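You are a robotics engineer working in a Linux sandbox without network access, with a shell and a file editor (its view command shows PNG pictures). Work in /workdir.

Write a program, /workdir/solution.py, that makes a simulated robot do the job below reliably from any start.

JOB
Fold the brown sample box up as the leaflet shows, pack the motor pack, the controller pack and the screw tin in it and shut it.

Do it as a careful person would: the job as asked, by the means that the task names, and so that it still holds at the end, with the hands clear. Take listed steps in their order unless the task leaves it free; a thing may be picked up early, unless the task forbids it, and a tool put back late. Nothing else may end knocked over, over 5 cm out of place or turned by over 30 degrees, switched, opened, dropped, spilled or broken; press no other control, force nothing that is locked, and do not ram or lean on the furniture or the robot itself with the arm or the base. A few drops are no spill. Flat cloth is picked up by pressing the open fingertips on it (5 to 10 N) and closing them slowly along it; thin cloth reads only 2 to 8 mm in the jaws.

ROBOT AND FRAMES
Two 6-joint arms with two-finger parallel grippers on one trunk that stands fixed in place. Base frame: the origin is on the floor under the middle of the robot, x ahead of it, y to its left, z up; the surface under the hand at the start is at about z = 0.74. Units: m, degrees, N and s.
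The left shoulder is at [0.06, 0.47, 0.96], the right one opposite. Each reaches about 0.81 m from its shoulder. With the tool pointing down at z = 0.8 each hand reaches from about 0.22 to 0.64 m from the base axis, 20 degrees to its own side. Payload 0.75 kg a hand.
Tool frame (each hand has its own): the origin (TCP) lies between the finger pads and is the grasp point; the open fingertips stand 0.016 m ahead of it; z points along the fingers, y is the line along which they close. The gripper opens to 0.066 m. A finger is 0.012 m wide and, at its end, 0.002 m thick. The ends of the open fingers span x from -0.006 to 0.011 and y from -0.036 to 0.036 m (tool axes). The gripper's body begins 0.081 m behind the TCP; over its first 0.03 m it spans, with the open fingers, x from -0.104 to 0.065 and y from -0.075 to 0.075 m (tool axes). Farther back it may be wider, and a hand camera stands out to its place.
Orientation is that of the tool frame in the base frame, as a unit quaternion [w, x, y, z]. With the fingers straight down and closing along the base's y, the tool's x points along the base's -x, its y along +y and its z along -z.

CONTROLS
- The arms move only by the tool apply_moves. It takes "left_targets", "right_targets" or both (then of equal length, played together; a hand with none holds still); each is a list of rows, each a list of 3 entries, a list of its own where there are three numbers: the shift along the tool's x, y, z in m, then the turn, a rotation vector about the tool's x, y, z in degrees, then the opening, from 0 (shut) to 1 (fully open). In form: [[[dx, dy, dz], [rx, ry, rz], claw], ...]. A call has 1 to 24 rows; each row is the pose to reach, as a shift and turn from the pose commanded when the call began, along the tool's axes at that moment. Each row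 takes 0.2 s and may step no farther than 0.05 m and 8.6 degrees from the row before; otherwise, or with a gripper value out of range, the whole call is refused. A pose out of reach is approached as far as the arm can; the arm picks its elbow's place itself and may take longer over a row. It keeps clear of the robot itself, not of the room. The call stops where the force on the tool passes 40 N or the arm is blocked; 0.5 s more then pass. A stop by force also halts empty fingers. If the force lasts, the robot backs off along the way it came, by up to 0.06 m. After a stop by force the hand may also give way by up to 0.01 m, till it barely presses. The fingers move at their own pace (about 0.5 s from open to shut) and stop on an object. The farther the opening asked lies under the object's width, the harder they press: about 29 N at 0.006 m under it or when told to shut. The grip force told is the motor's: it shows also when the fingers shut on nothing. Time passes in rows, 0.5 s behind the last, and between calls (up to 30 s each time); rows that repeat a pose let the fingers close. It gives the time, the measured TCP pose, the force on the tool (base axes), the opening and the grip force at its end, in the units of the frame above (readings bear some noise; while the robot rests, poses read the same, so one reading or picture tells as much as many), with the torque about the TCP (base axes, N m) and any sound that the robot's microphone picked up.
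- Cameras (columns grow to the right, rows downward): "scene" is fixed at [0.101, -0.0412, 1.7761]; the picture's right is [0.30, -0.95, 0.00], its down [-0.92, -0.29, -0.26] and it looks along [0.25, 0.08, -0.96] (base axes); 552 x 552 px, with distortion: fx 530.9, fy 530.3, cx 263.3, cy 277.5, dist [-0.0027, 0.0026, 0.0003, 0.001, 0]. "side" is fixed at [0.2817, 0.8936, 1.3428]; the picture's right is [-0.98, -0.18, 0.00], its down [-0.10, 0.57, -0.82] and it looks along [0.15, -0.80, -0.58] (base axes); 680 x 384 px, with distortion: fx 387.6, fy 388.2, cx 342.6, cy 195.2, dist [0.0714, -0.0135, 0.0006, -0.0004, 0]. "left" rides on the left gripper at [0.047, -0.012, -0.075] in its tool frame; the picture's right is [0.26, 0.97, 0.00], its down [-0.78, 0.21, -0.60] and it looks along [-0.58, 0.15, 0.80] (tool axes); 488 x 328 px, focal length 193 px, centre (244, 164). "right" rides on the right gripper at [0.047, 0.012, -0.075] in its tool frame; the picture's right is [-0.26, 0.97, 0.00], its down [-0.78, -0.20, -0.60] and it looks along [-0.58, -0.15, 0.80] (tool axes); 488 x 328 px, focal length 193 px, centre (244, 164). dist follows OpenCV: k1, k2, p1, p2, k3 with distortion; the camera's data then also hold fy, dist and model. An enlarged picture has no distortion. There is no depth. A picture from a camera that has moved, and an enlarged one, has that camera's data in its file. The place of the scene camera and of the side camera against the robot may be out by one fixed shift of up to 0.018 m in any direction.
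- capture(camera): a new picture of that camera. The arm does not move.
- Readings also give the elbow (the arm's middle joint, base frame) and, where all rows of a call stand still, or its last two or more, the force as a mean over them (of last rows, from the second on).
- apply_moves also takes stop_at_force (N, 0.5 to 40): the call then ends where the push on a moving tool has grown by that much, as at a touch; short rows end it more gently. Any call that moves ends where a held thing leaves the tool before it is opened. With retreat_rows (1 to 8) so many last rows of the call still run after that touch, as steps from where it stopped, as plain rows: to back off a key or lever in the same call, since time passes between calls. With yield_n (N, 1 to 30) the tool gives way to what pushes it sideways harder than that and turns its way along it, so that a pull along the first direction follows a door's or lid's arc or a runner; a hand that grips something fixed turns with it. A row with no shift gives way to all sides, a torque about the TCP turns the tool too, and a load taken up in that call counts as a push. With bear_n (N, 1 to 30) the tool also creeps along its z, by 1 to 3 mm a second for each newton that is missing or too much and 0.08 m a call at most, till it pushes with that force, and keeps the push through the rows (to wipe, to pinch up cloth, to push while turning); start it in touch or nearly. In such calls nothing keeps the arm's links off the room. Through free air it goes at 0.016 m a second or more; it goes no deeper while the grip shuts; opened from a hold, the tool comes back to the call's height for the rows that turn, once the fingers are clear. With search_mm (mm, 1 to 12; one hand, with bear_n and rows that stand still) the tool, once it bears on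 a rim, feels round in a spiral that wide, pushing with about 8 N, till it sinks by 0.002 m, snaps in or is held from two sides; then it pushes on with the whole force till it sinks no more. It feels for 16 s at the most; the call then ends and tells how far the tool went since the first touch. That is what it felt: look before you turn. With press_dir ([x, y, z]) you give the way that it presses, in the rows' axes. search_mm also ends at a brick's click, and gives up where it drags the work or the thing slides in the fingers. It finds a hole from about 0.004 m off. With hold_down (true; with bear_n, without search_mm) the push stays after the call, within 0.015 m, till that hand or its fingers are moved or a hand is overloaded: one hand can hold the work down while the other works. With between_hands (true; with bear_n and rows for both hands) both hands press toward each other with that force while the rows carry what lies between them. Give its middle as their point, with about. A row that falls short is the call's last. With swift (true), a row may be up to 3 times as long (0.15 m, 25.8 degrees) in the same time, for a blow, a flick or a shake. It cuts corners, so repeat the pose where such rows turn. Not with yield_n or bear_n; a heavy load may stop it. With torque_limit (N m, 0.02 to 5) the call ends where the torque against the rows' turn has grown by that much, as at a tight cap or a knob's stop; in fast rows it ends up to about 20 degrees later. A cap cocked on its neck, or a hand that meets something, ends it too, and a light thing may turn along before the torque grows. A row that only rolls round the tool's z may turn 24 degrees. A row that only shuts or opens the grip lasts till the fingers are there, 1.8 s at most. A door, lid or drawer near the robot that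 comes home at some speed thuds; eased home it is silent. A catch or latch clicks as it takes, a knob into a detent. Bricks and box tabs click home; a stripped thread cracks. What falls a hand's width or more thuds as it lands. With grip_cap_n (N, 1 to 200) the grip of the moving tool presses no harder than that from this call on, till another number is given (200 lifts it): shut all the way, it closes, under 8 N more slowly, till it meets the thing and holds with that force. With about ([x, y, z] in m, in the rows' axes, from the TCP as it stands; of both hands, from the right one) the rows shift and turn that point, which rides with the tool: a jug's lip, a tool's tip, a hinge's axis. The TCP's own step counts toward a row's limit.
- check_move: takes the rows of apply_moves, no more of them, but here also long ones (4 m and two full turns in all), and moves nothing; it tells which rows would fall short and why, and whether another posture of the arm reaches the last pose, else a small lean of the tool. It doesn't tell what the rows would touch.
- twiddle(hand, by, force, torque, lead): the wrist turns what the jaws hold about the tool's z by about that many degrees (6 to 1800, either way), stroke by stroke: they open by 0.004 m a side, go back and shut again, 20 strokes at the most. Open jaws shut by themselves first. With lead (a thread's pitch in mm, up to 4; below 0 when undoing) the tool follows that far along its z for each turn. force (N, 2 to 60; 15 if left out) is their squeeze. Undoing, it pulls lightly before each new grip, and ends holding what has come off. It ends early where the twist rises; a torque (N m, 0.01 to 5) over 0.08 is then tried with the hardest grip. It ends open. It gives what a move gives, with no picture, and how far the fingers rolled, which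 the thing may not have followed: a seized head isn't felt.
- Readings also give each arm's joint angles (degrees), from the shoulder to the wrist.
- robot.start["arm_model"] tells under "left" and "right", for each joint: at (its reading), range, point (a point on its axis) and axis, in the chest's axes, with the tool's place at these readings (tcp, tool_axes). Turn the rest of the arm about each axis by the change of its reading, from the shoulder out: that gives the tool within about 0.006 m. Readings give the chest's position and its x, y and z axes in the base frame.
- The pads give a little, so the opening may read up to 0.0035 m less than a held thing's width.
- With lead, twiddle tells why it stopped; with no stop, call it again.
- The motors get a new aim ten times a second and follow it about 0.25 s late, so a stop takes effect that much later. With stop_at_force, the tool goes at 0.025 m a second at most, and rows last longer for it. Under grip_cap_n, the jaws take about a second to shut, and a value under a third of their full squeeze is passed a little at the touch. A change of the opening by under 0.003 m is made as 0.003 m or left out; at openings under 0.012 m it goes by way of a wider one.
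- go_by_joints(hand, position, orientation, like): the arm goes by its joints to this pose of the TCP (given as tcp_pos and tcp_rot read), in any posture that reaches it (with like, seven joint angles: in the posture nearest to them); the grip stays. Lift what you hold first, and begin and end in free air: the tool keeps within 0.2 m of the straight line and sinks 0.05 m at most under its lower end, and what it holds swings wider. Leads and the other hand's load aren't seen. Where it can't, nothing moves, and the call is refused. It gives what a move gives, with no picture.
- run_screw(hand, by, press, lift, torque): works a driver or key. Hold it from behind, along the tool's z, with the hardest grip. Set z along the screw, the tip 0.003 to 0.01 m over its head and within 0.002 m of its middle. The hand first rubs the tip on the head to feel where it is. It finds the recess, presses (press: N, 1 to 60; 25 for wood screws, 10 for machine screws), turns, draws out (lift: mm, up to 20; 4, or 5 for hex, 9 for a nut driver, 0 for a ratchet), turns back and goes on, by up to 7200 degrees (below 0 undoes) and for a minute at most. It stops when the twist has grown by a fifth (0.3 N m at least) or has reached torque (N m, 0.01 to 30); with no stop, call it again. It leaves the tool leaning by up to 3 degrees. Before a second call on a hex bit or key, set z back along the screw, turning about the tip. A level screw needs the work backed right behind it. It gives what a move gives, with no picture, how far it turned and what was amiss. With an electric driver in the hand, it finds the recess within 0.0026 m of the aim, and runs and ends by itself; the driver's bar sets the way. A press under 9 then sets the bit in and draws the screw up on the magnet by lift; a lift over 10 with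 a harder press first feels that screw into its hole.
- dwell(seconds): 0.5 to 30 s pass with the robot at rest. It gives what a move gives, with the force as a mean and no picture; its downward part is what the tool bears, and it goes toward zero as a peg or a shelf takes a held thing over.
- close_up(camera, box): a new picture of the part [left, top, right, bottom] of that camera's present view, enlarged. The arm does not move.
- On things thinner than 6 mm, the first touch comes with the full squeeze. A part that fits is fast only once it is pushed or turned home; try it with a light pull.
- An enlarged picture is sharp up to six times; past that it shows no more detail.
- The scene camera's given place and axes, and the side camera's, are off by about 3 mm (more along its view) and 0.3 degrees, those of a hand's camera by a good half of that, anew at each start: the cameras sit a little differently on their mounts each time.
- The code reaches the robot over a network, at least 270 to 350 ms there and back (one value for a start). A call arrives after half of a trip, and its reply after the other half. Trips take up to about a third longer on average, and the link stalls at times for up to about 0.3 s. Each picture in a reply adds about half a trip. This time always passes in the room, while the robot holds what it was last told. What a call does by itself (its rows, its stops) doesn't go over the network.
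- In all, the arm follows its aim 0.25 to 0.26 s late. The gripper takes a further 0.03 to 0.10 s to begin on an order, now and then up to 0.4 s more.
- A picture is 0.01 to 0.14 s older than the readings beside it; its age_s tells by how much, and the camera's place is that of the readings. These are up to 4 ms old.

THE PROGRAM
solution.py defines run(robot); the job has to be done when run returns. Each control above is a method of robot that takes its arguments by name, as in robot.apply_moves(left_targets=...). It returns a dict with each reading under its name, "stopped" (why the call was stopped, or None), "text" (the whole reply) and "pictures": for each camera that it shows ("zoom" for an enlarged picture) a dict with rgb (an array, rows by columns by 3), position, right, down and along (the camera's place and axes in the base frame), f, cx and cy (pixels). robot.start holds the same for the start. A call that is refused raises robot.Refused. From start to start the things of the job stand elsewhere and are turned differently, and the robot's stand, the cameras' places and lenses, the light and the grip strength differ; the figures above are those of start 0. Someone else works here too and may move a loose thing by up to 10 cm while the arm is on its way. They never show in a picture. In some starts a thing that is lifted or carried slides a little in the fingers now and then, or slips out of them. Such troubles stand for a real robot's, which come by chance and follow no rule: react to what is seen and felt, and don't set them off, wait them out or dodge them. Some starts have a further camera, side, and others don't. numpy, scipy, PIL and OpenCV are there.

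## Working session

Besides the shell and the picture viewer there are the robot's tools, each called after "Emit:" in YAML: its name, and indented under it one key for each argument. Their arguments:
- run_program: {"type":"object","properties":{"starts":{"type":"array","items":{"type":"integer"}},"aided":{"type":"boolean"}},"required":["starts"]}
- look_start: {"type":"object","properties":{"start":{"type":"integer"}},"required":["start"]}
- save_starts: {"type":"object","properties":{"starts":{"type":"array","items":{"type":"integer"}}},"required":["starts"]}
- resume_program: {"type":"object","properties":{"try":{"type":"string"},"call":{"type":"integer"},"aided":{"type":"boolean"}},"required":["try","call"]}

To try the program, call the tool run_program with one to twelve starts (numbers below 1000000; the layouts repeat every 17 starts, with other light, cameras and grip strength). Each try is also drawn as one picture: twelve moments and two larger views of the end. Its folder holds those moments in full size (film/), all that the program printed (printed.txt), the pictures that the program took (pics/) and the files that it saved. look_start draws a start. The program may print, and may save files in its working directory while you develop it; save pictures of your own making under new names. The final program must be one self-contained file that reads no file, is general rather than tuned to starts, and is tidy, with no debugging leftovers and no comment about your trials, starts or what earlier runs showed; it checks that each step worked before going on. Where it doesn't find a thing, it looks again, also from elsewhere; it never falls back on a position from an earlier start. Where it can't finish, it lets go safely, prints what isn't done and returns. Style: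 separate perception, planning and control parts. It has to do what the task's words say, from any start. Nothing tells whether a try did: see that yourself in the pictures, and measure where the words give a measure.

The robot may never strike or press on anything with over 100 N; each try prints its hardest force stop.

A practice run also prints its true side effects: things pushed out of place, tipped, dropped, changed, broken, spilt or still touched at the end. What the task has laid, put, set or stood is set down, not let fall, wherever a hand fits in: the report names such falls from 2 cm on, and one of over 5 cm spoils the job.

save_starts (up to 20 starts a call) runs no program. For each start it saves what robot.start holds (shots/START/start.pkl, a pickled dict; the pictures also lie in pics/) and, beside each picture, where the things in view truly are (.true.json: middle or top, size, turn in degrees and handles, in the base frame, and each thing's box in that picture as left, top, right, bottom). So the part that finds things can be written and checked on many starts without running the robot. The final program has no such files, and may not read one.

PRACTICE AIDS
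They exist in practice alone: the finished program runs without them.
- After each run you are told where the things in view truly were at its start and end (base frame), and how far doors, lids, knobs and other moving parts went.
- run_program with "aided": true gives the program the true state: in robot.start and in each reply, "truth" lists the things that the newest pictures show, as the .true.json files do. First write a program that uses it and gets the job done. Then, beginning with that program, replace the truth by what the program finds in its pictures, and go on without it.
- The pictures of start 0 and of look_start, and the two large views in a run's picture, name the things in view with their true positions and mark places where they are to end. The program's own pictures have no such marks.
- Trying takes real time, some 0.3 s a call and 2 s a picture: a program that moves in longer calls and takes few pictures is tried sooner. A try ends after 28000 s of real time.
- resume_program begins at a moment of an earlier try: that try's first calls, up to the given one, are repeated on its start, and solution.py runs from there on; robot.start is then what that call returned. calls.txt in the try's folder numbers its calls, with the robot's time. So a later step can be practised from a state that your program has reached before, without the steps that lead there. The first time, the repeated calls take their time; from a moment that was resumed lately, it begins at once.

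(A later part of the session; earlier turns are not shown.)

View /tmp/ends070.png

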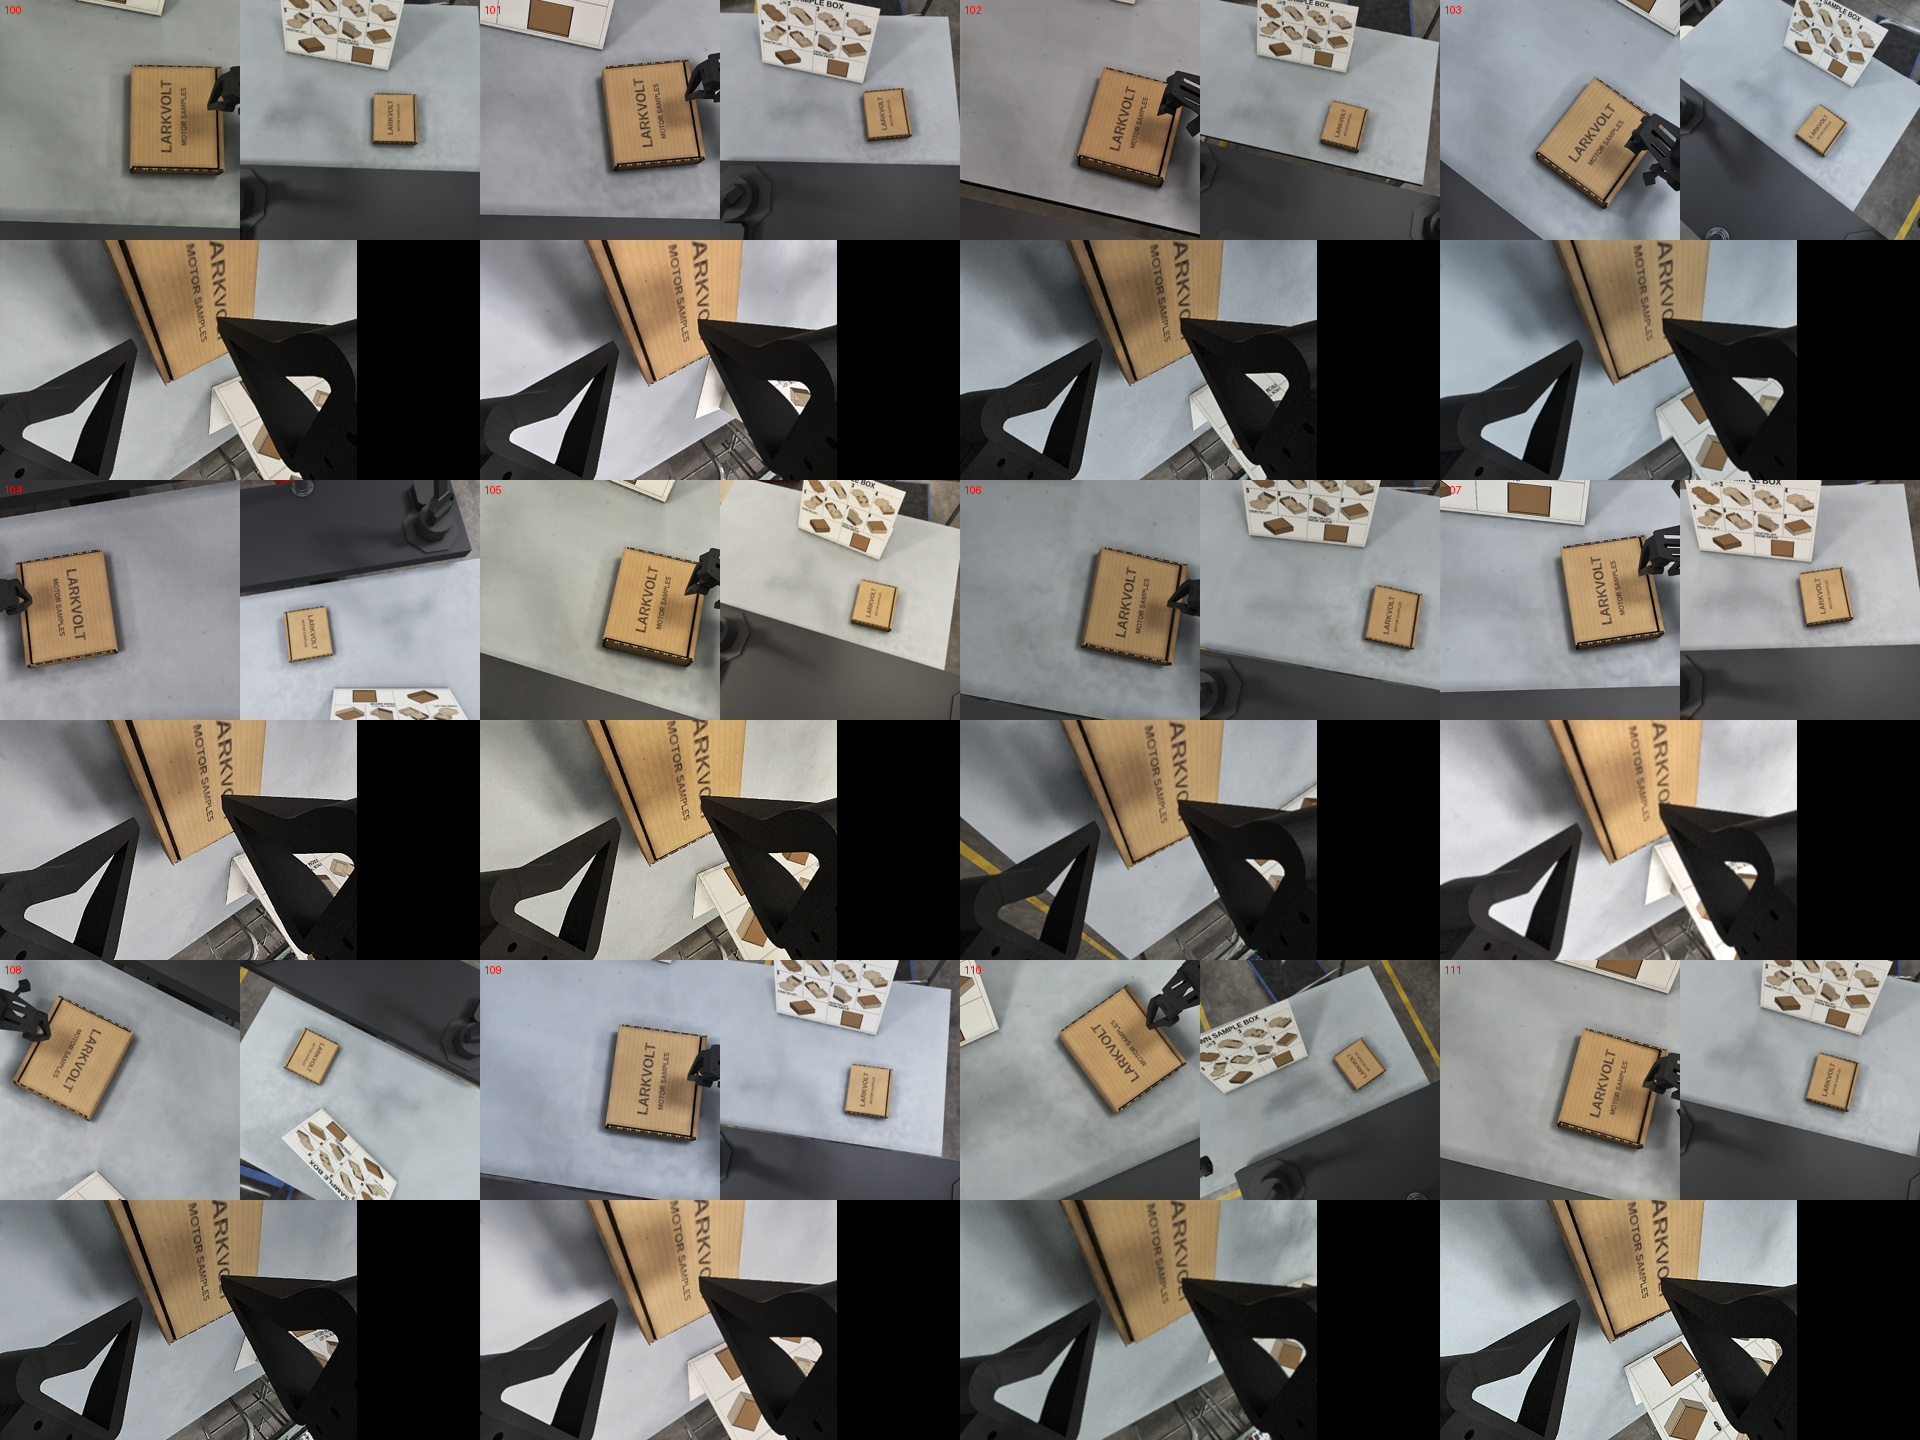

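Emit:
run_program:
  starts: [112,113,114,115,116,2017,30412,77003,123457,404041,650010,987654]

```text
start 112: the program ran to its end; ended at 1067 s after 473 calls; force stops 0; side effects: none; picture: runs/071_start112/film.png
truly, at the start (base frame, m): brown sample box middle [0.49, 0.166, 0.741], turned 12.0 degrees; motor pack middle [0.483, -0.186, 0.751], turned 162.0 degrees; brown sample box inside top [0.489, 0.167, 0.743], turned 12.0 degrees; controller pack middle [0.409, -0.09, 0.75], turned -135.0 degrees; screw tin middle [0.613, -0.121, 0.75], turned 119.0 degrees; brown sample box left back ear middle [0.355, 0.239, 0.741], turned to 0.0 degrees (shut 90.0, open 0.0); brown sample box left side middle [0.376, 0.141, 0.741], turned to 0.0 degrees (shut 90.0, open 0.0); brown sample box back wall middle [0.468, 0.264, 0.741], turned to -0.0 degrees (shut 90.0, open 0.0); brown sample box left lid wing middle [0.344, 0.339, 0.741], turned to 0.0 degrees (shut 90.0, open 0.0); brown sample box left front ear middle [0.398, 0.041, 0.741], turned to -0.0 degrees (shut 90.0, open 0.0); brown sample box lid middle [0.448, 0.358, 0.741], turned to 0.0 degrees (shut 90.0, open 0.0); brown sample box front wall middle [0.512, 0.067, 0.741], turned to -0.0 degrees (shut 90.0, open 0.0); brown sample box wall top middle [0.518, 0.039, 0.741], turned to -0.0 degrees (shut 90.0, open 0.0); brown sample box right back ear middle [0.582, 0.289, 0.741], turned to 0.0 degrees (shut 90.0, open 0.0); brown sample box right side middle [0.603, 0.19, 0.741], turned to 0.0 degrees (shut 90.0, open 0.0); brown sample box lid flap middle [0.428, 0.448, 0.741], turned to 0.0 degrees (shut 90.0, open 0.0)
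truly, at the end (base frame, m): brown sample box middle [0.398, -0.031, 0.741], turned -7.0 degrees; motor pack middle [0.365, -0.004, 0.754], turned 173.0 degrees; brown sample box inside top [0.398, -0.029, 0.743], turned -7.0 degrees; controller pack middle [0.44, -0.024, 0.753], turned -97.0 degrees; screw tin middle [0.361, -0.054, 0.753], turned 157.0 degrees
truly, parts that move: brown sample box left back ear turns from 90 (shut) to 0 (open) degrees: 0 at the start, -11 to 172 on the way, 91.5 at the end; brown sample box left side turns from 90 (shut) to 0 (open) degrees: 0 at the start, 0 to 139.9 on the way, 90.1 at the end; brown sample box back wall turns from 90 (shut) to 0 (open) degrees: -0 at the start, -1.1 to 90.7 on the way, 87.5 at the end; brown sample box left lid wing turns from 90 (shut) to 0 (open) degrees: 0 at the start, 0 to 172 on the way, 97 at the end; brown sample box left front ear turns from 90 (shut) to 0 (open) degrees: -0 at the start, -11 to 145 on the way, 89.6 at the end; brown sample box lid turns from 90 (shut) to 0 (open) degrees: 0 at the start, 0 to 91.4 on the way, 91.3 at the end; brown sample box front wall turns from 90 (shut) to 0 (open) degrees: -0 at the start, -0.4 to 90.5 on the way, 89.4 at the end; brown sample box wall top turns from 90 (shut) to 0 (open) degrees: -0 at the start, -0 to 97.4 on the way, 90.1 at the end
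The box is folded, packed and shut.

start 113: the program ran to its end; ended at 1038 s after 463 calls; force stops 0; side effects: none; picture: runs/071_start113/film.png
truly, at the start (base frame, m): brown sample box middle [0.338, 0.142, 0.741], turned -15.0 degrees; motor pack middle [0.405, -0.126, 0.751], turned 13.0 degrees; brown sample box inside top [0.338, 0.143, 0.743], turned -15.0 degrees; controller pack middle [0.542, 0.067, 0.75], turned -169.0 degrees; screw tin middle [0.23, -0.119, 0.75], turned -78.0 degrees; brown sample box front wall middle [0.311, 0.044, 0.741], turned to -0.0 degrees (shut 90.0, open 0.0); brown sample box left side middle [0.226, 0.172, 0.741], turned to 0.0 degrees (shut 90.0, open 0.0); brown sample box back wall middle [0.365, 0.239, 0.741], turned to -0.0 degrees (shut 90.0, open 0.0); brown sample box wall top middle [0.304, 0.017, 0.741], turned to -0.0 degrees (shut 90.0, open 0.0); brown sample box inner wall middle [0.297, -0.01, 0.741], turned to -0.0 degrees (shut 90.0, open 0.0); brown sample box right side middle [0.45, 0.111, 0.741], turned to 0.0 degrees (shut 90.0, open 0.0); brown sample box right front ear middle [0.423, 0.012, 0.741], turned to -0.0 degrees (shut 90.0, open 0.0); brown sample box left front ear middle [0.199, 0.073, 0.741], turned to -0.0 degrees (shut 90.0, open 0.0); brown sample box left back ear middle [0.253, 0.269, 0.741], turned to 0.0 degrees (shut 90.0, open 0.0); brown sample box right back ear middle [0.476, 0.208, 0.741], turned to 0.0 degrees (shut 90.0, open 0.0); brown sample box lid middle [0.39, 0.332, 0.741], turned to 0.0 degrees (shut 90.0, open 0.0)
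truly, at the end (base frame, m): brown sample box middle [0.374, -0.057, 0.741], turned 4.0 degrees; motor pack middle [0.335, -0.037, 0.754], turned 4.0 degrees; brown sample box inside top [0.374, -0.055, 0.743], turned 4.0 degrees; controller pack middle [0.414, -0.044, 0.753], turned 95.0 degrees; screw tin middle [0.347, -0.091, 0.753], turned -19.0 degrees
truly, parts that move: brown sample box front wall turns from 90 (shut) to 0 (open) degrees: -0 at the start, -0 to 90.5 on the way, 89.4 at the end; brown sample box left side turns from 90 (shut) to 0 (open) degrees: 0 at the start, 0 to 142.8 on the way, 90.1 at the end; brown sample box back wall turns from 90 (shut) to 0 (open) degrees: -0 at the start, -0.9 to 90.6 on the way, 87.7 at the end; brown sample box wall top turns from 90 (shut) to 0 (open) degrees: -0 at the start, -0 to 97.5 on the way, 91.7 at the end; brown sample box inner wall turns from 90 (shut) to 0 (open) degrees: -0 at the start, -0 to 109.2 on the way, 87.4 at the end; brown sample box right side turns from 90 (shut) to 0 (open) degrees: 0 at the start, 0 to 139.5 on the way, 91.4 at the end; brown sample box right front ear turns from 90 (shut) to 0 (open) degrees: -0 at the start, -9.8 to 147.2 on the way, 89.6 at the end; brown sample box left front ear turns from 90 (shut) to 0 (open) degrees: -0 at the start, -17.5 to 144.6 on the way, 89.6 at the end
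The box is folded, packed and shut.

start 114: the program ran to its end; ended at 1064 s after 484 calls; force stops 0; side effects: none; picture: runs/071_start114/film.png
truly, at the start (base frame, m): brown sample box middle [0.333, 0.198, 0.741], turned -20.0 degrees; motor pack middle [0.552, 0.064, 0.751], turned -83.0 degrees; brown sample box inside top [0.333, 0.199, 0.743], turned -20.0 degrees; controller pack middle [0.503, -0.061, 0.75], turned 15.0 degrees; screw tin middle [0.42, -0.074, 0.75], turned -99.0 degrees; brown sample box right back ear middle [0.476, 0.254, 0.741], turned to 0.0 degrees (shut 90.0, open 0.0); leaflet middle [0.642, 0.335, 0.873], turned -103.0 degrees; brown sample box back wall middle [0.367, 0.293, 0.741], turned to -0.0 degrees (shut 90.0, open 0.0); brown sample box right lid wing middle [0.499, 0.351, 0.741], turned to 0.0 degrees (shut 90.0, open 0.0); brown sample box lid middle [0.399, 0.383, 0.741], turned to 0.0 degrees (shut 90.0, open 0.0); brown sample box inner wall middle [0.28, 0.05, 0.741], turned to -0.0 degrees (shut 90.0, open 0.0); brown sample box right side middle [0.442, 0.159, 0.741], turned to 0.0 degrees (shut 90.0, open 0.0); brown sample box right front ear middle [0.408, 0.062, 0.741], turned to -0.0 degrees (shut 90.0, open 0.0); brown sample box wall top middle [0.289, 0.076, 0.741], turned to -0.0 degrees (shut 90.0, open 0.0); brown sample box front wall middle [0.299, 0.102, 0.741], turned to -0.0 degrees (shut 90.0, open 0.0); brown sample box lid flap middle [0.429, 0.47, 0.741], turned to 0.0 degrees (shut 90.0, open 0.0)
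truly, at the end (base frame, m): brown sample box middle [0.339, -0.105, 0.741], turned -5.0 degrees; motor pack middle [0.303, -0.079, 0.754], turned -95.0 degrees; brown sample box inside top [0.339, -0.103, 0.743], turned -5.0 degrees; controller pack middle [0.384, -0.097, 0.753], turned 86.0 degrees; screw tin middle [0.305, -0.131, 0.753], turned -103.0 degrees; brown sample box wall top middle [0.332, -0.178, 0.79], turned to 92.1 degrees (shut 90.0, open 0.0); brown sample box left front ear middle [0.27, -0.172, 0.766], turned to 89.6 degrees (shut 90.0, open 0.0); brown sample box front wall middle [0.332, -0.181, 0.766], turned to 89.4 degrees (shut 90.0, open 0.0); brown sample box inner wall middle [0.333, -0.174, 0.766], turned to 87.1 degrees (shut 90.0, open 0.0); brown sample box lid flap middle [0.333, -0.17, 0.765], turned to 87.1 degrees (shut 90.0, open 0.0); brown sample box right front ear middle [0.394, -0.183, 0.766], turned to 89.6 degrees (shut 90.0, open 0.0)
truly, parts that move: brown sample box right back ear turns from 90 (shut) to 0 (open) degrees: 0 at the start, -2 to 148 on the way, 89.5 at the end; brown sample box back wall turns from 90 (shut) to 0 (open) degrees: -0 at the start, -1.2 to 90.6 on the way, 89.4 at the end; brown sample box right lid wing turns from 90 (shut) to 0 (open) degrees: 0 at the start, 0 to 172 on the way, 94.3 at the end; brown sample box lid turns from 90 (shut) to 0 (open) degrees: 0 at the start, 0 to 93 on the way, 93 at the end; brown sample box inner wall turns from 90 (shut) to 0 (open) degrees: -0 at the start, -0 to 109.2 on the way, 87.1 at the end; brown sample box right side turns from 90 (shut) to 0 (open) degrees: 0 at the start, 0 to 135.5 on the way, 89.5 at the end; brown sample box right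 front ear turns from 90 (shut) to 0 (open) degrees: -0 at the start, -2 to 143.8 on the way, 89.6 at the end; brown sample box wall top turns from 90 (shut) to 0 (open) degrees: -0 at the start, -0.1 to 97.6 on the way, 92.1 at the end
The box is folded, packed and shut.

start 115: the program ran to its end; ended at 1050 s after 479 calls; force stops 0; side effects: none; picture: runs/071_start115/film.png
truly, at the start (base frame, m): brown sample box middle [0.352, 0.189, 0.741], turned 18.0 degrees; motor pack middle [0.505, -0.209, 0.751], turned 108.0 degrees; brown sample box inside top [0.351, 0.19, 0.743], turned 18.0 degrees; controller pack middle [0.497, -0.108, 0.75], turned -16.0 degrees; screw tin middle [0.532, -0.01, 0.75], turned 3.0 degrees; brown sample box inner wall middle [0.399, 0.039, 0.741], turned to -0.0 degrees (shut 90.0, open 0.0); brown sample box left front ear middle [0.272, 0.056, 0.741], turned to -0.0 degrees (shut 90.0, open 0.0); brown sample box back wall middle [0.321, 0.285, 0.741], turned to -0.0 degrees (shut 90.0, open 0.0); brown sample box right side middle [0.462, 0.224, 0.741], turned to 0.0 degrees (shut 90.0, open 0.0); brown sample box wall top middle [0.391, 0.066, 0.741], turned to -0.0 degrees (shut 90.0, open 0.0); brown sample box front wall middle [0.383, 0.092, 0.741], turned to -0.0 degrees (shut 90.0, open 0.0); brown sample box right back ear middle [0.431, 0.32, 0.741], turned to 0.0 degrees (shut 90.0, open 0.0); brown sample box left side middle [0.241, 0.153, 0.741], turned to 0.0 degrees (shut 90.0, open 0.0); brown sample box right front ear middle [0.493, 0.126, 0.741], turned to -0.0 degrees (shut 90.0, open 0.0); brown sample box left back ear middle [0.21, 0.249, 0.741], turned to 0.0 degrees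 (shut 90.0, open 0.0); brown sample box lid middle [0.291, 0.376, 0.741], turned to 0.0 degrees (shut 90.0, open 0.0)
truly, at the end (base frame, m): brown sample box middle [0.382, -0.063, 0.741], turned 0.0 degrees; motor pack middle [0.342, -0.037, 0.754], turned 90.0 degrees; brown sample box inside top [0.381, -0.061, 0.743], turned 0.0 degrees; controller pack middle [0.422, -0.054, 0.753], turned -89.0 degrees; screw tin middle [0.353, -0.096, 0.753], turned 3.0 degrees
truly, parts that move: brown sample box inner wall turns from 90 (shut) to 0 (open) degrees: -0 at the start, -0 to 108.7 on the way, 87.9 at the end; brown sample box left front ear turns from 90 (shut) to 0 (open) degrees: -0 at the start, -16.1 to 145.8 on the way, 89.6 at the end; brown sample box back wall turns from 90 (shut) to 0 (open) degrees: -0 at the start, -1 to 90.6 on the way, 87.8 at the end; brown sample box right side turns from 90 (shut) to 0 (open) degrees: 0 at the start, 0 to 131 on the way, 91.4 at the end; brown sample box wall top turns from 90 (shut) to 0 (open) degrees: -0 at the start, -0 to 96.6 on the way, 91.3 at the end; brown sample box front wall turns from 90 (shut) to 0 (open) degrees: -0 at the start, -0 to 90.5 on the way, 89.4 at the end; brown sample box right back ear turns from 90 (shut) to 0 (open) degrees: 0 at the start, -0.9 to 172 on the way, 91.7 at the end; brown sample box left side turns from 90 (shut) to 0 (open) degrees: 0 at the start, 0 to 142.2 on the way, 89.8 at the end
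The box is folded, packed and shut.

start 116: the program ran to its end; ended at 1051 s after 491 calls; force stops 0; side effects: none; picture: runs/071_start116/film.png
truly, at the start (base frame, m): brown sample box middle [0.365, 0.207, 0.741], turned -7.0 degrees; motor pack middle [0.313, -0.144, 0.751], turned -65.0 degrees; brown sample box inside top [0.365, 0.209, 0.743], turned -7.0 degrees; controller pack middle [0.229, -0.003, 0.75], turned 15.0 degrees; screw tin middle [0.4, -0.082, 0.75], turned -4.0 degrees; brown sample box front wall middle [0.352, 0.107, 0.741], turned to -0.0 degrees (shut 90.0, open 0.0); brown sample box back wall middle [0.378, 0.308, 0.741], turned to -0.0 degrees (shut 90.0, open 0.0); brown sample box left side middle [0.25, 0.222, 0.741], turned to 0.0 degrees (shut 90.0, open 0.0); brown sample box right side middle [0.48, 0.193, 0.741], turned to 0.0 degrees (shut 90.0, open 0.0); brown sample box wall top middle [0.349, 0.079, 0.741], turned to -0.0 degrees (shut 90.0, open 0.0); brown sample box left front ear middle [0.237, 0.12, 0.741], turned to -0.0 degrees (shut 90.0, open 0.0); brown sample box inner wall middle [0.345, 0.052, 0.741], turned to -0.0 degrees (shut 90.0, open 0.0); brown sample box right front ear middle [0.467, 0.091, 0.741], turned to -0.0 degrees (shut 90.0, open 0.0); brown sample box left back ear middle [0.263, 0.322, 0.741], turned to 0.0 degrees (shut 90.0, open 0.0); brown sample box right back ear middle [0.493, 0.293, 0.741], turned to 0.0 degrees (shut 90.0, open 0.0); leaflet middle [0.622, 0.197, 0.873], turned -102.0 degrees
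truly, at the end (base frame, m): brown sample box middle [0.36, -0.026, 0.741], turned 7.0 degrees; motor pack middle [0.318, -0.004, 0.754], turned -83.0 degrees; brown sample box inside top [0.36, -0.024, 0.743], turned 7.0 degrees; controller pack middle [0.401, -0.013, 0.753], turned -82.0 degrees; screw tin middle [0.336, -0.062, 0.753], turned -14.0 degrees
truly, parts that move: brown sample box front wall turns from 90 (shut) to 0 (open) degrees: -0 at the start, -0.1 to 90.6 on the way, 89.4 at the end; brown sample box back wall turns from 90 (shut) to 0 (open) degrees: -0 at the start, -0.7 to 90.6 on the way, 87.6 at the end; brown sample box left side turns from 90 (shut) to 0 (open) degrees: 0 at the start, 0 to 141.1 on the way, 89.6 at the end; brown sample box right side turns from 90 (shut) to 0 (open) degrees: 0 at the start, 0 to 139.9 on the way, 91.4 at the end; brown sample box wall top turns from 90 (shut) to 0 (open) degrees: -0 at the start, -0 to 97.2 on the way, 91.9 at the end; brown sample box left front ear turns from 90 (shut) to 0 (open) degrees: -0 at the start, -13.6 to 145 on the way, 89.6 at the end; brown sample box inner wall turns from 90 (shut) to 0 (open) degrees: -0 at the start, -0 to 109.9 on the way, 87.2 at the end; brown sample box right front ear turns from 90 (shut) to 0 (open) degrees: -0 at the start, -10.7 to 143.9 on the way, 89.6 at the end
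The box is folded, packed and shut.

start 2017: the program ran to its end; ended at 1056 s after 461 calls; force stops 0; side effects: none; picture: runs/071_start2017/film.png
truly, at the start (base frame, m): brown sample box middle [0.338, 0.142, 0.741], turned -15.0 degrees; motor pack middle [0.405, -0.126, 0.751], turned 13.0 degrees; brown sample box inside top [0.338, 0.143, 0.743], turned -15.0 degrees; controller pack middle [0.542, 0.067, 0.75], turned -169.0 degrees; screw tin middle [0.23, -0.119, 0.75], turned -78.0 degrees; brown sample box front wall middle [0.311, 0.044, 0.741], turned to -0.0 degrees (shut 90.0, open 0.0); brown sample box left side middle [0.226, 0.172, 0.741], turned to 0.0 degrees (shut 90.0, open 0.0); brown sample box back wall middle [0.365, 0.239, 0.741], turned to -0.0 degrees (shut 90.0, open 0.0); brown sample box wall top middle [0.304, 0.017, 0.741], turned to -0.0 degrees (shut 90.0, open 0.0); brown sample box right side middle [0.45, 0.111, 0.741], turned to 0.0 degrees (shut 90.0, open 0.0); brown sample box left front ear middle [0.199, 0.073, 0.741], turned to -0.0 degrees (shut 90.0, open 0.0); brown sample box left back ear middle [0.253, 0.269, 0.741], turned to 0.0 degrees (shut 90.0, open 0.0); brown sample box inner wall middle [0.297, -0.01, 0.741], turned to -0.0 degrees (shut 90.0, open 0.0); brown sample box right front ear middle [0.423, 0.012, 0.741], turned to -0.0 degrees (shut 90.0, open 0.0); brown sample box right back ear middle [0.476, 0.208, 0.741], turned to 0.0 degrees (shut 90.0, open 0.0); brown sample box lid middle [0.39, 0.332, 0.741], turned to 0.0 degrees (shut 90.0, open 0.0)
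truly, at the end (base frame, m): brown sample box middle [0.383, -0.046, 0.741], turned 2.0 degrees; motor pack middle [0.346, -0.021, 0.754], turned 3.0 degrees; brown sample box inside top [0.383, -0.044, 0.743], turned 2.0 degrees; controller pack middle [0.424, -0.033, 0.753], turned 93.0 degrees; screw tin middle [0.353, -0.078, 0.753], turned -16.0 degrees
truly, parts that move: brown sample box front wall turns from 90 (shut) to 0 (open) degrees: -0 at the start, -0 to 90.5 on the way, 89.4 at the end; brown sample box left side turns from 90 (shut) to 0 (open) degrees: 0 at the start, 0 to 143.6 on the way, 90.2 at the end; brown sample box back wall turns from 90 (shut) to 0 (open) degrees: -0 at the start, -1.7 to 90.6 on the way, 87.5 at the end; brown sample box wall top turns from 90 (shut) to 0 (open) degrees: -0 at the start, -0 to 96.8 on the way, 90.1 at the end; brown sample box right side turns from 90 (shut) to 0 (open) degrees: 0 at the start, 0 to 134.8 on the way, 91.4 at the end; brown sample box left front ear turns from 90 (shut) to 0 (open) degrees: -0 at the start, -19.3 to 146.5 on the way, 89.6 at the end; brown sample box left back ear turns from 90 (shut) to 0 (open) degrees: 0 at the start, -19.3 to 172 on the way, 89.4 at the end; brown sample box inner wall turns from 90 (shut) to 0 (open) degrees: -0 at the start, -0 to 109.7 on the way, 89.1 at the end
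The box is folded, packed and shut.

start 30412: the program ran to its end; ended at 1057 s after 476 calls; force stops 0; side effects: none; picture: runs/071_start30412/film.png
truly, at the start (base frame, m): brown sample box middle [0.294, 0.227, 0.741], turned 1.0 degrees; motor pack middle [0.399, -0.054, 0.751], turned -66.0 degrees; brown sample box inside top [0.294, 0.229, 0.743], turned 1.0 degrees; controller pack middle [0.314, -0.182, 0.75], turned 31.0 degrees; screw tin middle [0.489, -0.088, 0.75], turned 66.0 degrees; brown sample box right side middle [0.41, 0.229, 0.741], turned to 0.0 degrees (shut 90.0, open 0.0); brown sample box back wall middle [0.292, 0.328, 0.741], turned to -0.0 degrees (shut 90.0, open 0.0); brown sample box inner wall middle [0.296, 0.07, 0.741], turned to -0.0 degrees (shut 90.0, open 0.0); brown sample box right back ear middle [0.408, 0.33, 0.741], turned to 0.0 degrees (shut 90.0, open 0.0); brown sample box front wall middle [0.296, 0.126, 0.741], turned to -0.0 degrees (shut 90.0, open 0.0); brown sample box wall top middle [0.296, 0.098, 0.741], turned to -0.0 degrees (shut 90.0, open 0.0); brown sample box right front ear middle [0.412, 0.126, 0.741], turned to -0.0 degrees (shut 90.0, open 0.0); brown sample box left side middle [0.178, 0.225, 0.741], turned to 0.0 degrees (shut 90.0, open 0.0); brown sample box left back ear middle [0.177, 0.326, 0.741], turned to 0.0 degrees (shut 90.0, open 0.0); brown sample box lid middle [0.291, 0.424, 0.741], turned to 0.0 degrees (shut 90.0, open 0.0); brown sample box left front ear middle [0.18, 0.123, 0.741], turned to -0.0 degrees (shut 90.0, open 0.0)
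truly, at the end (base frame, m): brown sample box middle [0.367, -0.016, 0.741], turned 1.0 degrees; motor pack middle [0.328, 0.007, 0.754], turned -89.0 degrees; brown sample box inside top [0.367, -0.015, 0.743], turned 1.0 degrees; controller pack middle [0.407, -0.001, 0.753], turned 91.0 degrees; screw tin middle [0.338, -0.052, 0.753], turned 65.0 degrees
truly, parts that move: brown sample box right side turns from 90 (shut) to 0 (open) degrees: 0 at the start, 0 to 138.8 on the way, 89.7 at the end; brown sample box back wall turns from 90 (shut) to 0 (open) degrees: -0 at the start, -1.1 to 90.6 on the way, 87.7 at the end; brown sample box inner wall turns from 90 (shut) to 0 (open) degrees: -0 at the start, -0 to 108.8 on the way, 96.8 at the end; brown sample box right back ear turns from 90 (shut) to 0 (open) degrees: 0 at the start, -8.4 to 172 on the way, 90.8 at the end; brown sample box front wall turns from 90 (shut) to 0 (open) degrees: -0 at the start, -0 to 90.5 on the way, 89.5 at the end; brown sample box wall top turns from 90 (shut) to 0 (open) degrees: -0 at the start, -0 to 96.7 on the way, 82.3 at the end; brown sample box right front ear turns from 90 (shut) to 0 (open) degrees: -0 at the start, -8.4 to 143.6 on the way, 89.6 at the end; brown sample box left side turns from 90 (shut) to 0 (open) degrees: 0 at the start, 0 to 136 on the way, 89.7 at the end
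The box is folded, packed and shut.

start 77003: the program ran to its end; ended at 1043 s after 471 calls; force stops 0; side effects: none; picture: runs/071_start77003/film.png
truly, at the start (base frame, m): brown sample box middle [0.49, 0.165, 0.741], turned 12.0 degrees; motor pack middle [0.483, -0.186, 0.751], turned 162.0 degrees; brown sample box inside top [0.49, 0.167, 0.743], turned 12.0 degrees; controller pack middle [0.409, -0.09, 0.75], turned -135.0 degrees; screw tin middle [0.613, -0.121, 0.75], turned 119.0 degrees; brown sample box left side middle [0.376, 0.141, 0.741], turned to 0.0 degrees (shut 90.0, open 0.0); brown sample box left front ear middle [0.398, 0.041, 0.741], turned to -0.0 degrees (shut 90.0, open 0.0); brown sample box left back ear middle [0.355, 0.239, 0.741], turned to 0.0 degrees (shut 90.0, open 0.0); brown sample box inner wall middle [0.523, 0.012, 0.741], turned to -0.0 degrees (shut 90.0, open 0.0); brown sample box front wall middle [0.512, 0.066, 0.741], turned to -0.0 degrees (shut 90.0, open 0.0); brown sample box wall top middle [0.518, 0.039, 0.741], turned to -0.0 degrees (shut 90.0, open 0.0); brown sample box back wall middle [0.468, 0.264, 0.741], turned to -0.0 degrees (shut 90.0, open 0.0); brown sample box left lid wing middle [0.344, 0.339, 0.741], turned to 0.0 degrees (shut 90.0, open 0.0); brown sample box lid middle [0.448, 0.358, 0.741], turned to 0.0 degrees (shut 90.0, open 0.0); brown sample box right side middle [0.603, 0.19, 0.741], turned to 0.0 degrees (shut 90.0, open 0.0); brown sample box right front ear middle [0.625, 0.09, 0.741], turned to -0.0 degrees (shut 90.0, open 0.0)
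truly, at the end (base frame, m): brown sample box middle [0.391, -0.014, 0.741], turned -11.0 degrees; motor pack middle [0.358, 0.015, 0.754], turned 169.0 degrees; brown sample box inside top [0.391, -0.013, 0.743], turned -11.0 degrees; controller pack middle [0.432, -0.014, 0.753], turned -102.0 degrees; screw tin middle [0.353, -0.041, 0.753], turned 158.0 degrees
truly, parts that move: brown sample box left side turns from 90 (shut) to 0 (open) degrees: 0 at the start, 0 to 142 on the way, 90.3 at the end; brown sample box left front ear turns from 90 (shut) to 0 (open) degrees: -0 at the start, -14.9 to 143.7 on the way, 89.6 at the end; brown sample box left back ear turns from 90 (shut) to 0 (open) degrees: 0 at the start, -14.9 to 172 on the way, 91 at the end; brown sample box inner wall turns from 90 (shut) to 0 (open) degrees: -0 at the start, -0 to 109.5 on the way, 86.7 at the end; brown sample box front wall turns from 90 (shut) to 0 (open) degrees: -0 at the start, -0.1 to 90.5 on the way, 89.4 at the end; brown sample box wall top turns from 90 (shut) to 0 (open) degrees: -0 at the start, -0 to 97.3 on the way, 92.5 at the end; brown sample box back wall turns from 90 (shut) to 0 (open) degrees: -0 at the start, -0.3 to 90.6 on the way, 87.5 at the end; brown sample box left lid wing turns from 90 (shut) to 0 (open) degrees: 0 at the start, 0 to 172 on the way, 95.5 at the end
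The box is folded, packed and shut.

start 123457: the program ran to its end; ended at 990 s after 455 calls; force stops 0; side effects: none; picture: runs/071_start123457/film.png
truly, at the start (base frame, m): brown sample box middle [0.449, 0.189, 0.741], turned 6.0 degrees; motor pack middle [0.276, -0.166, 0.751], turned -103.0 degrees; brown sample box inside top [0.449, 0.191, 0.743], turned 6.0 degrees; controller pack middle [0.523, -0.097, 0.75], turned 30.0 degrees; screw tin middle [0.368, -0.153, 0.75], turned -34.0 degrees; brown sample box left side middle [0.333, 0.177, 0.741], turned to 0.0 degrees (shut 90.0, open 0.0); brown sample box left front ear middle [0.344, 0.075, 0.741], turned to -0.0 degrees (shut 90.0, open 0.0); brown sample box left back ear middle [0.323, 0.277, 0.741], turned to 0.0 degrees (shut 90.0, open 0.0); brown sample box front wall middle [0.46, 0.089, 0.741], turned to -0.0 degrees (shut 90.0, open 0.0); brown sample box back wall middle [0.438, 0.29, 0.741], turned to -0.0 degrees (shut 90.0, open 0.0); brown sample box wall top middle [0.462, 0.061, 0.741], turned to -0.0 degrees (shut 90.0, open 0.0); brown sample box inner wall middle [0.465, 0.034, 0.741], turned to -0.0 degrees (shut 90.0, open 0.0); brown sample box left lid wing middle [0.323, 0.377, 0.741], turned to 0.0 degrees (shut 90.0, open 0.0); brown sample box lid middle [0.428, 0.385, 0.741], turned to 0.0 degrees (shut 90.0, open 0.0); brown sample box right side middle [0.564, 0.201, 0.741], turned to 0.0 degrees (shut 90.0, open 0.0); brown sample box right front ear middle [0.575, 0.1, 0.741], turned to -0.0 degrees (shut 90.0, open 0.0)
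truly, at the end (base frame, m): brown sample box middle [0.366, -0.036, 0.741], turned 6.0 degrees; motor pack middle [0.325, -0.014, 0.754], turned -84.0 degrees; brown sample box inside top [0.365, -0.035, 0.743], turned 6.0 degrees; controller pack middle [0.404, -0.015, 0.753], turned 97.0 degrees; screw tin middle [0.341, -0.071, 0.753], turned -28.0 degrees
truly, parts that move: brown sample box left side turns from 90 (shut) to 0 (open) degrees: 0 at the start, 0 to 138.6 on the way, 89.7 at the end; brown sample box left front ear turns from 90 (shut) to 0 (open) degrees: -0 at the start, -8.2 to 145.3 on the way, 89.6 at the end; brown sample box left back ear turns from 90 (shut) to 0 (open) degrees: 0 at the start, -8.2 to 172 on the way, 89.4 at the end; brown sample box front wall turns from 90 (shut) to 0 (open) degrees: -0 at the start, -0.1 to 90.5 on the way, 89.4 at the end; brown sample box back wall turns from 90 (shut) to 0 (open) degrees: -0 at the start, -1.1 to 90.5 on the way, 87.6 at the end; brown sample box wall top turns from 90 (shut) to 0 (open) degrees: -0 at the start, -0 to 97.3 on the way, 92.3 at the end; brown sample box inner wall turns from 90 (shut) to 0 (open) degrees: -0 at the start, -0 to 109.4 on the way, 86.9 at the end; brown sample box left lid wing turns from 90 (shut) to 0 (open) degrees: 0 at the start, 0 to 172 on the way, 95.1 at the end
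The box is folded, packed and shut.

start 404041: the program ran to its end; ended at 1071 s after 471 calls; force stops 1, the hardest at 40 N; side effects: none; picture: runs/071_start404041/film.png
truly, at the start (base frame, m): brown sample box middle [0.424, 0.049, 0.741], turned -10.0 degrees; motor pack middle [0.551, -0.141, 0.751], turned -167.0 degrees; brown sample box inside top [0.424, 0.05, 0.743], turned -10.0 degrees; controller pack middle [0.385, -0.208, 0.75], turned -7.0 degrees; screw tin middle [0.229, -0.073, 0.75], turned -1.0 degrees; brown sample box left side middle [0.31, 0.068, 0.741], turned to 0.0 degrees (shut 90.0, open 0.0); brown sample box left back ear middle [0.327, 0.168, 0.741], turned to 0.0 degrees (shut 90.0, open 0.0); brown sample box inner wall middle [0.398, -0.106, 0.741], turned to 0.0 degrees (shut 90.0, open 0.0); brown sample box left front ear middle [0.293, -0.033, 0.741], turned to -0.0 degrees (shut 90.0, open 0.0); brown sample box wall top middle [0.402, -0.079, 0.741], turned to -0.0 degrees (shut 90.0, open 0.0); brown sample box front wall middle [0.407, -0.051, 0.741], turned to -0.0 degrees (shut 90.0, open 0.0); brown sample box back wall middle [0.441, 0.149, 0.741], turned to -0.0 degrees (shut 90.0, open 0.0); brown sample box left lid wing middle [0.354, 0.264, 0.741], turned to 0.0 degrees (shut 90.0, open 0.0); brown sample box right front ear middle [0.521, -0.072, 0.741], turned to -0.0 degrees (shut 90.0, open 0.0); brown sample box lid middle [0.457, 0.243, 0.741], turned to 0.0 degrees (shut 90.0, open 0.0); brown sample box right side middle [0.539, 0.029, 0.741], turned to 0.0 degrees (shut 90.0, open 0.0)
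truly, at the end (base frame, m): brown sample box middle [0.389, -0.071, 0.741], turned -2.0 degrees; motor pack middle [0.353, -0.048, 0.754], turned -92.0 degrees; brown sample box inside top [0.389, -0.069, 0.743], turned -2.0 degrees; controller pack middle [0.428, -0.059, 0.753], turned -91.0 degrees; screw tin middle [0.363, -0.103, 0.753], turned 72.0 degrees; brown sample box wall top middle [0.387, -0.144, 0.79], turned to 92.3 degrees (shut 90.0, open 0.0)
truly, parts that move: brown sample box left side turns from 90 (shut) to 0 (open) degrees: 0 at the start, 0 to 142 on the way, 90.3 at the end; brown sample box left back ear turns from 90 (shut) to 0 (open) degrees: 0 at the start, -15 to 172 on the way, 91 at the end; brown sample box inner wall turns from 90 (shut) to 0 (open) degrees: 0 at the start, 0 to 110.4 on the way, 86.9 at the end; brown sample box left front ear turns from 90 (shut) to 0 (open) degrees: -0 at the start, -15 to 141.4 on the way, 89.6 at the end; brown sample box wall top turns from 90 (shut) to 0 (open) degrees: -0 at the start, -0 to 97.3 on the way, 92.3 at the end; brown sample box front wall turns from 90 (shut) to 0 (open) degrees: -0 at the start, -0 to 90.5 on the way, 89.4 at the end; brown sample box back wall turns from 90 (shut) to 0 (open) degrees: -0 at the start, -2.2 to 90.7 on the way, 87.7 at the end; brown sample box left lid wing turns from 90 (shut) to 0 (open) degrees: 0 at the start, 0 to 171.6 on the way, 94.3 at the end
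far side, attempt 1: a move was stopped in row 5 (left hand): the force on the tool passed its limit at 40 N (the readings are from after the stop); the commanded pose is now the measured one
The box is folded, packed and shut.

start 650010: the program ran to its end; ended at 989 s after 445 calls; force stops 0; side effects: none; picture: runs/071_start650010/film.png
truly, at the start (base frame, m): brown sample box middle [0.349, 0.119, 0.741], turned -23.0 degrees; motor pack middle [0.581, -0.173, 0.751], turned -161.0 degrees; brown sample box inside top [0.35, 0.121, 0.743], turned -23.0 degrees; controller pack middle [0.461, -0.292, 0.75], turned 41.0 degrees; screw tin middle [0.278, -0.151, 0.75], turned 115.0 degrees; brown sample box left side middle [0.243, 0.165, 0.741], turned to 0.0 degrees (shut 90.0, open 0.0); brown sample box left front ear middle [0.202, 0.071, 0.741], turned to -0.0 degrees (shut 90.0, open 0.0); brown sample box front wall middle [0.309, 0.026, 0.741], turned to -0.0 degrees (shut 90.0, open 0.0); brown sample box wall top middle [0.298, 0.0, 0.741], turned to -0.0 degrees (shut 90.0, open 0.0); brown sample box right front ear middle [0.416, -0.021, 0.741], turned to -0.0 degrees (shut 90.0, open 0.0); brown sample box inner wall middle [0.288, -0.025, 0.741], turned to -0.0 degrees (shut 90.0, open 0.0); brown sample box left back ear middle [0.283, 0.257, 0.741], turned to 0.0 degrees (shut 90.0, open 0.0); brown sample box back wall middle [0.389, 0.212, 0.741], turned to -0.0 degrees (shut 90.0, open 0.0); brown sample box right side middle [0.456, 0.073, 0.741], turned to 0.0 degrees (shut 90.0, open 0.0); brown sample box right back ear middle [0.496, 0.166, 0.741], turned to 0.0 degrees (shut 90.0, open 0.0); brown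 sample box left lid wing middle [0.331, 0.345, 0.741], turned to 0.0 degrees (shut 90.0, open 0.0)
truly, at the end (base frame, m): brown sample box middle [0.371, -0.071, 0.741], turned 0.0 degrees; motor pack middle [0.332, -0.044, 0.754], turned -90.0 degrees; brown sample box inside top [0.371, -0.069, 0.743], turned 0.0 degrees; controller pack middle [0.411, -0.057, 0.753], turned 91.0 degrees; screw tin middle [0.342, -0.101, 0.753], turned 116.0 degrees; brown sample box wall top middle [0.37, -0.144, 0.79], turned to 91.6 degrees (shut 90.0, open 0.0)
truly, parts that move: brown sample box left side turns from 90 (shut) to 0 (open) degrees: 0 at the start, 0 to 143.1 on the way, 89.6 at the end; brown sample box left front ear turns from 90 (shut) to 0 (open) degrees: -0 at the start, -18.5 to 144.1 on the way, 89.6 at the end; brown sample box front wall turns from 90 (shut) to 0 (open) degrees: -0 at the start, -0 to 90.5 on the way, 89.4 at the end; brown sample box wall top turns from 90 (shut) to 0 (open) degrees: -0 at the start, -0 to 97.5 on the way, 91.6 at the end; brown sample box right front ear turns from 90 (shut) to 0 (open) degrees: -0 at the start, -5.1 to 142.5 on the way, 89.6 at the end; brown sample box inner wall turns from 90 (shut) to 0 (open) degrees: -0 at the start, -0 to 109.3 on the way, 87.5 at the end; brown sample box left back ear turns from 90 (shut) to 0 (open) degrees: 0 at the start, -18.5 to 172 on the way, 90.4 at the end; brown sample box back wall turns from 90 (shut) to 0 (open) degrees: -0 at the start, -0.6 to 90.6 on the way, 87.5 at the end
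The box is folded, packed and shut.

start 987654: the program ran to its end; ended at 1025 s after 473 calls; force stops 0; side effects: none; picture: runs/071_start987654/film.png
truly, at the start (base frame, m): brown sample box middle [0.353, 0.166, 0.741], turned -17.0 degrees; motor pack middle [0.37, -0.113, 0.751], turned 161.0 degrees; brown sample box inside top [0.354, 0.168, 0.743], turned -17.0 degrees; controller pack middle [0.258, -0.218, 0.75], turned -52.0 degrees; screw tin middle [0.476, -0.113, 0.75], turned -93.0 degrees; brown sample box right side middle [0.465, 0.133, 0.741], turned to 0.0 degrees (shut 90.0, open 0.0); brown sample box back wall middle [0.382, 0.263, 0.741], turned to -0.0 degrees (shut 90.0, open 0.0); brown sample box front wall middle [0.324, 0.069, 0.741], turned to -0.0 degrees (shut 90.0, open 0.0); brown sample box right back ear middle [0.493, 0.23, 0.741], turned to 0.0 degrees (shut 90.0, open 0.0); brown sample box wall top middle [0.316, 0.043, 0.741], turned to -0.0 degrees (shut 90.0, open 0.0); brown sample box right front ear middle [0.435, 0.035, 0.741], turned to -0.0 degrees (shut 90.0, open 0.0); brown sample box left side middle [0.242, 0.2, 0.741], turned to 0.0 degrees (shut 90.0, open 0.0); brown sample box inner wall middle [0.308, 0.016, 0.741], turned to -0.0 degrees (shut 90.0, open 0.0); leaflet middle [0.623, 0.213, 0.873], turned -98.0 degrees; brown sample box left back ear middle [0.271, 0.296, 0.741], turned to 0.0 degrees (shut 90.0, open 0.0); brown sample box left front ear middle [0.213, 0.101, 0.741], turned to -0.0 degrees (shut 90.0, open 0.0)
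truly, at the end (base frame, m): brown sample box middle [0.353, -0.028, 0.741], turned 10.0 degrees; motor pack middle [0.309, -0.009, 0.754], turned -170.0 degrees; brown sample box inside top [0.353, -0.026, 0.743], turned 10.0 degrees; controller pack middle [0.393, -0.006, 0.753], turned -79.0 degrees; screw tin middle [0.33, -0.063, 0.753], turned -98.0 degrees
truly, parts that move: brown sample box right side turns from 90 (shut) to 0 (open) degrees: 0 at the start, 0 to 136.1 on the way, 91 at the end; brown sample box back wall turns from 90 (shut) to 0 (open) degrees: -0 at the start, -2.8 to 90.6 on the way, 87.4 at the end; brown sample box front wall turns from 90 (shut) to 0 (open) degrees: -0 at the start, -0.1 to 90.5 on the way, 89.4 at the end; brown sample box right back ear turns from 90 (shut) to 0 (open) degrees: 0 at the start, -3 to 172 on the way, 91.1 at the end; brown sample box wall top turns from 90 (shut) to 0 (open) degrees: -0 at the start, -0 to 97.6 on the way, 92.5 at the end; brown sample box right front ear turns from 90 (shut) to 0 (open) degrees: -0 at the start, -3 to 143.4 on the way, 89.6 at the end; brown sample box left side turns from 90 (shut) to 0 (open) degrees: 0 at the start, 0 to 140.3 on the way, 89.6 at the end; brown sample box inner wall turns from 90 (shut) to 0 (open) degrees: -0 at the start, -0 to 108.1 on the way, 86.7 at the end
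The box is folded, packed and shut.
```

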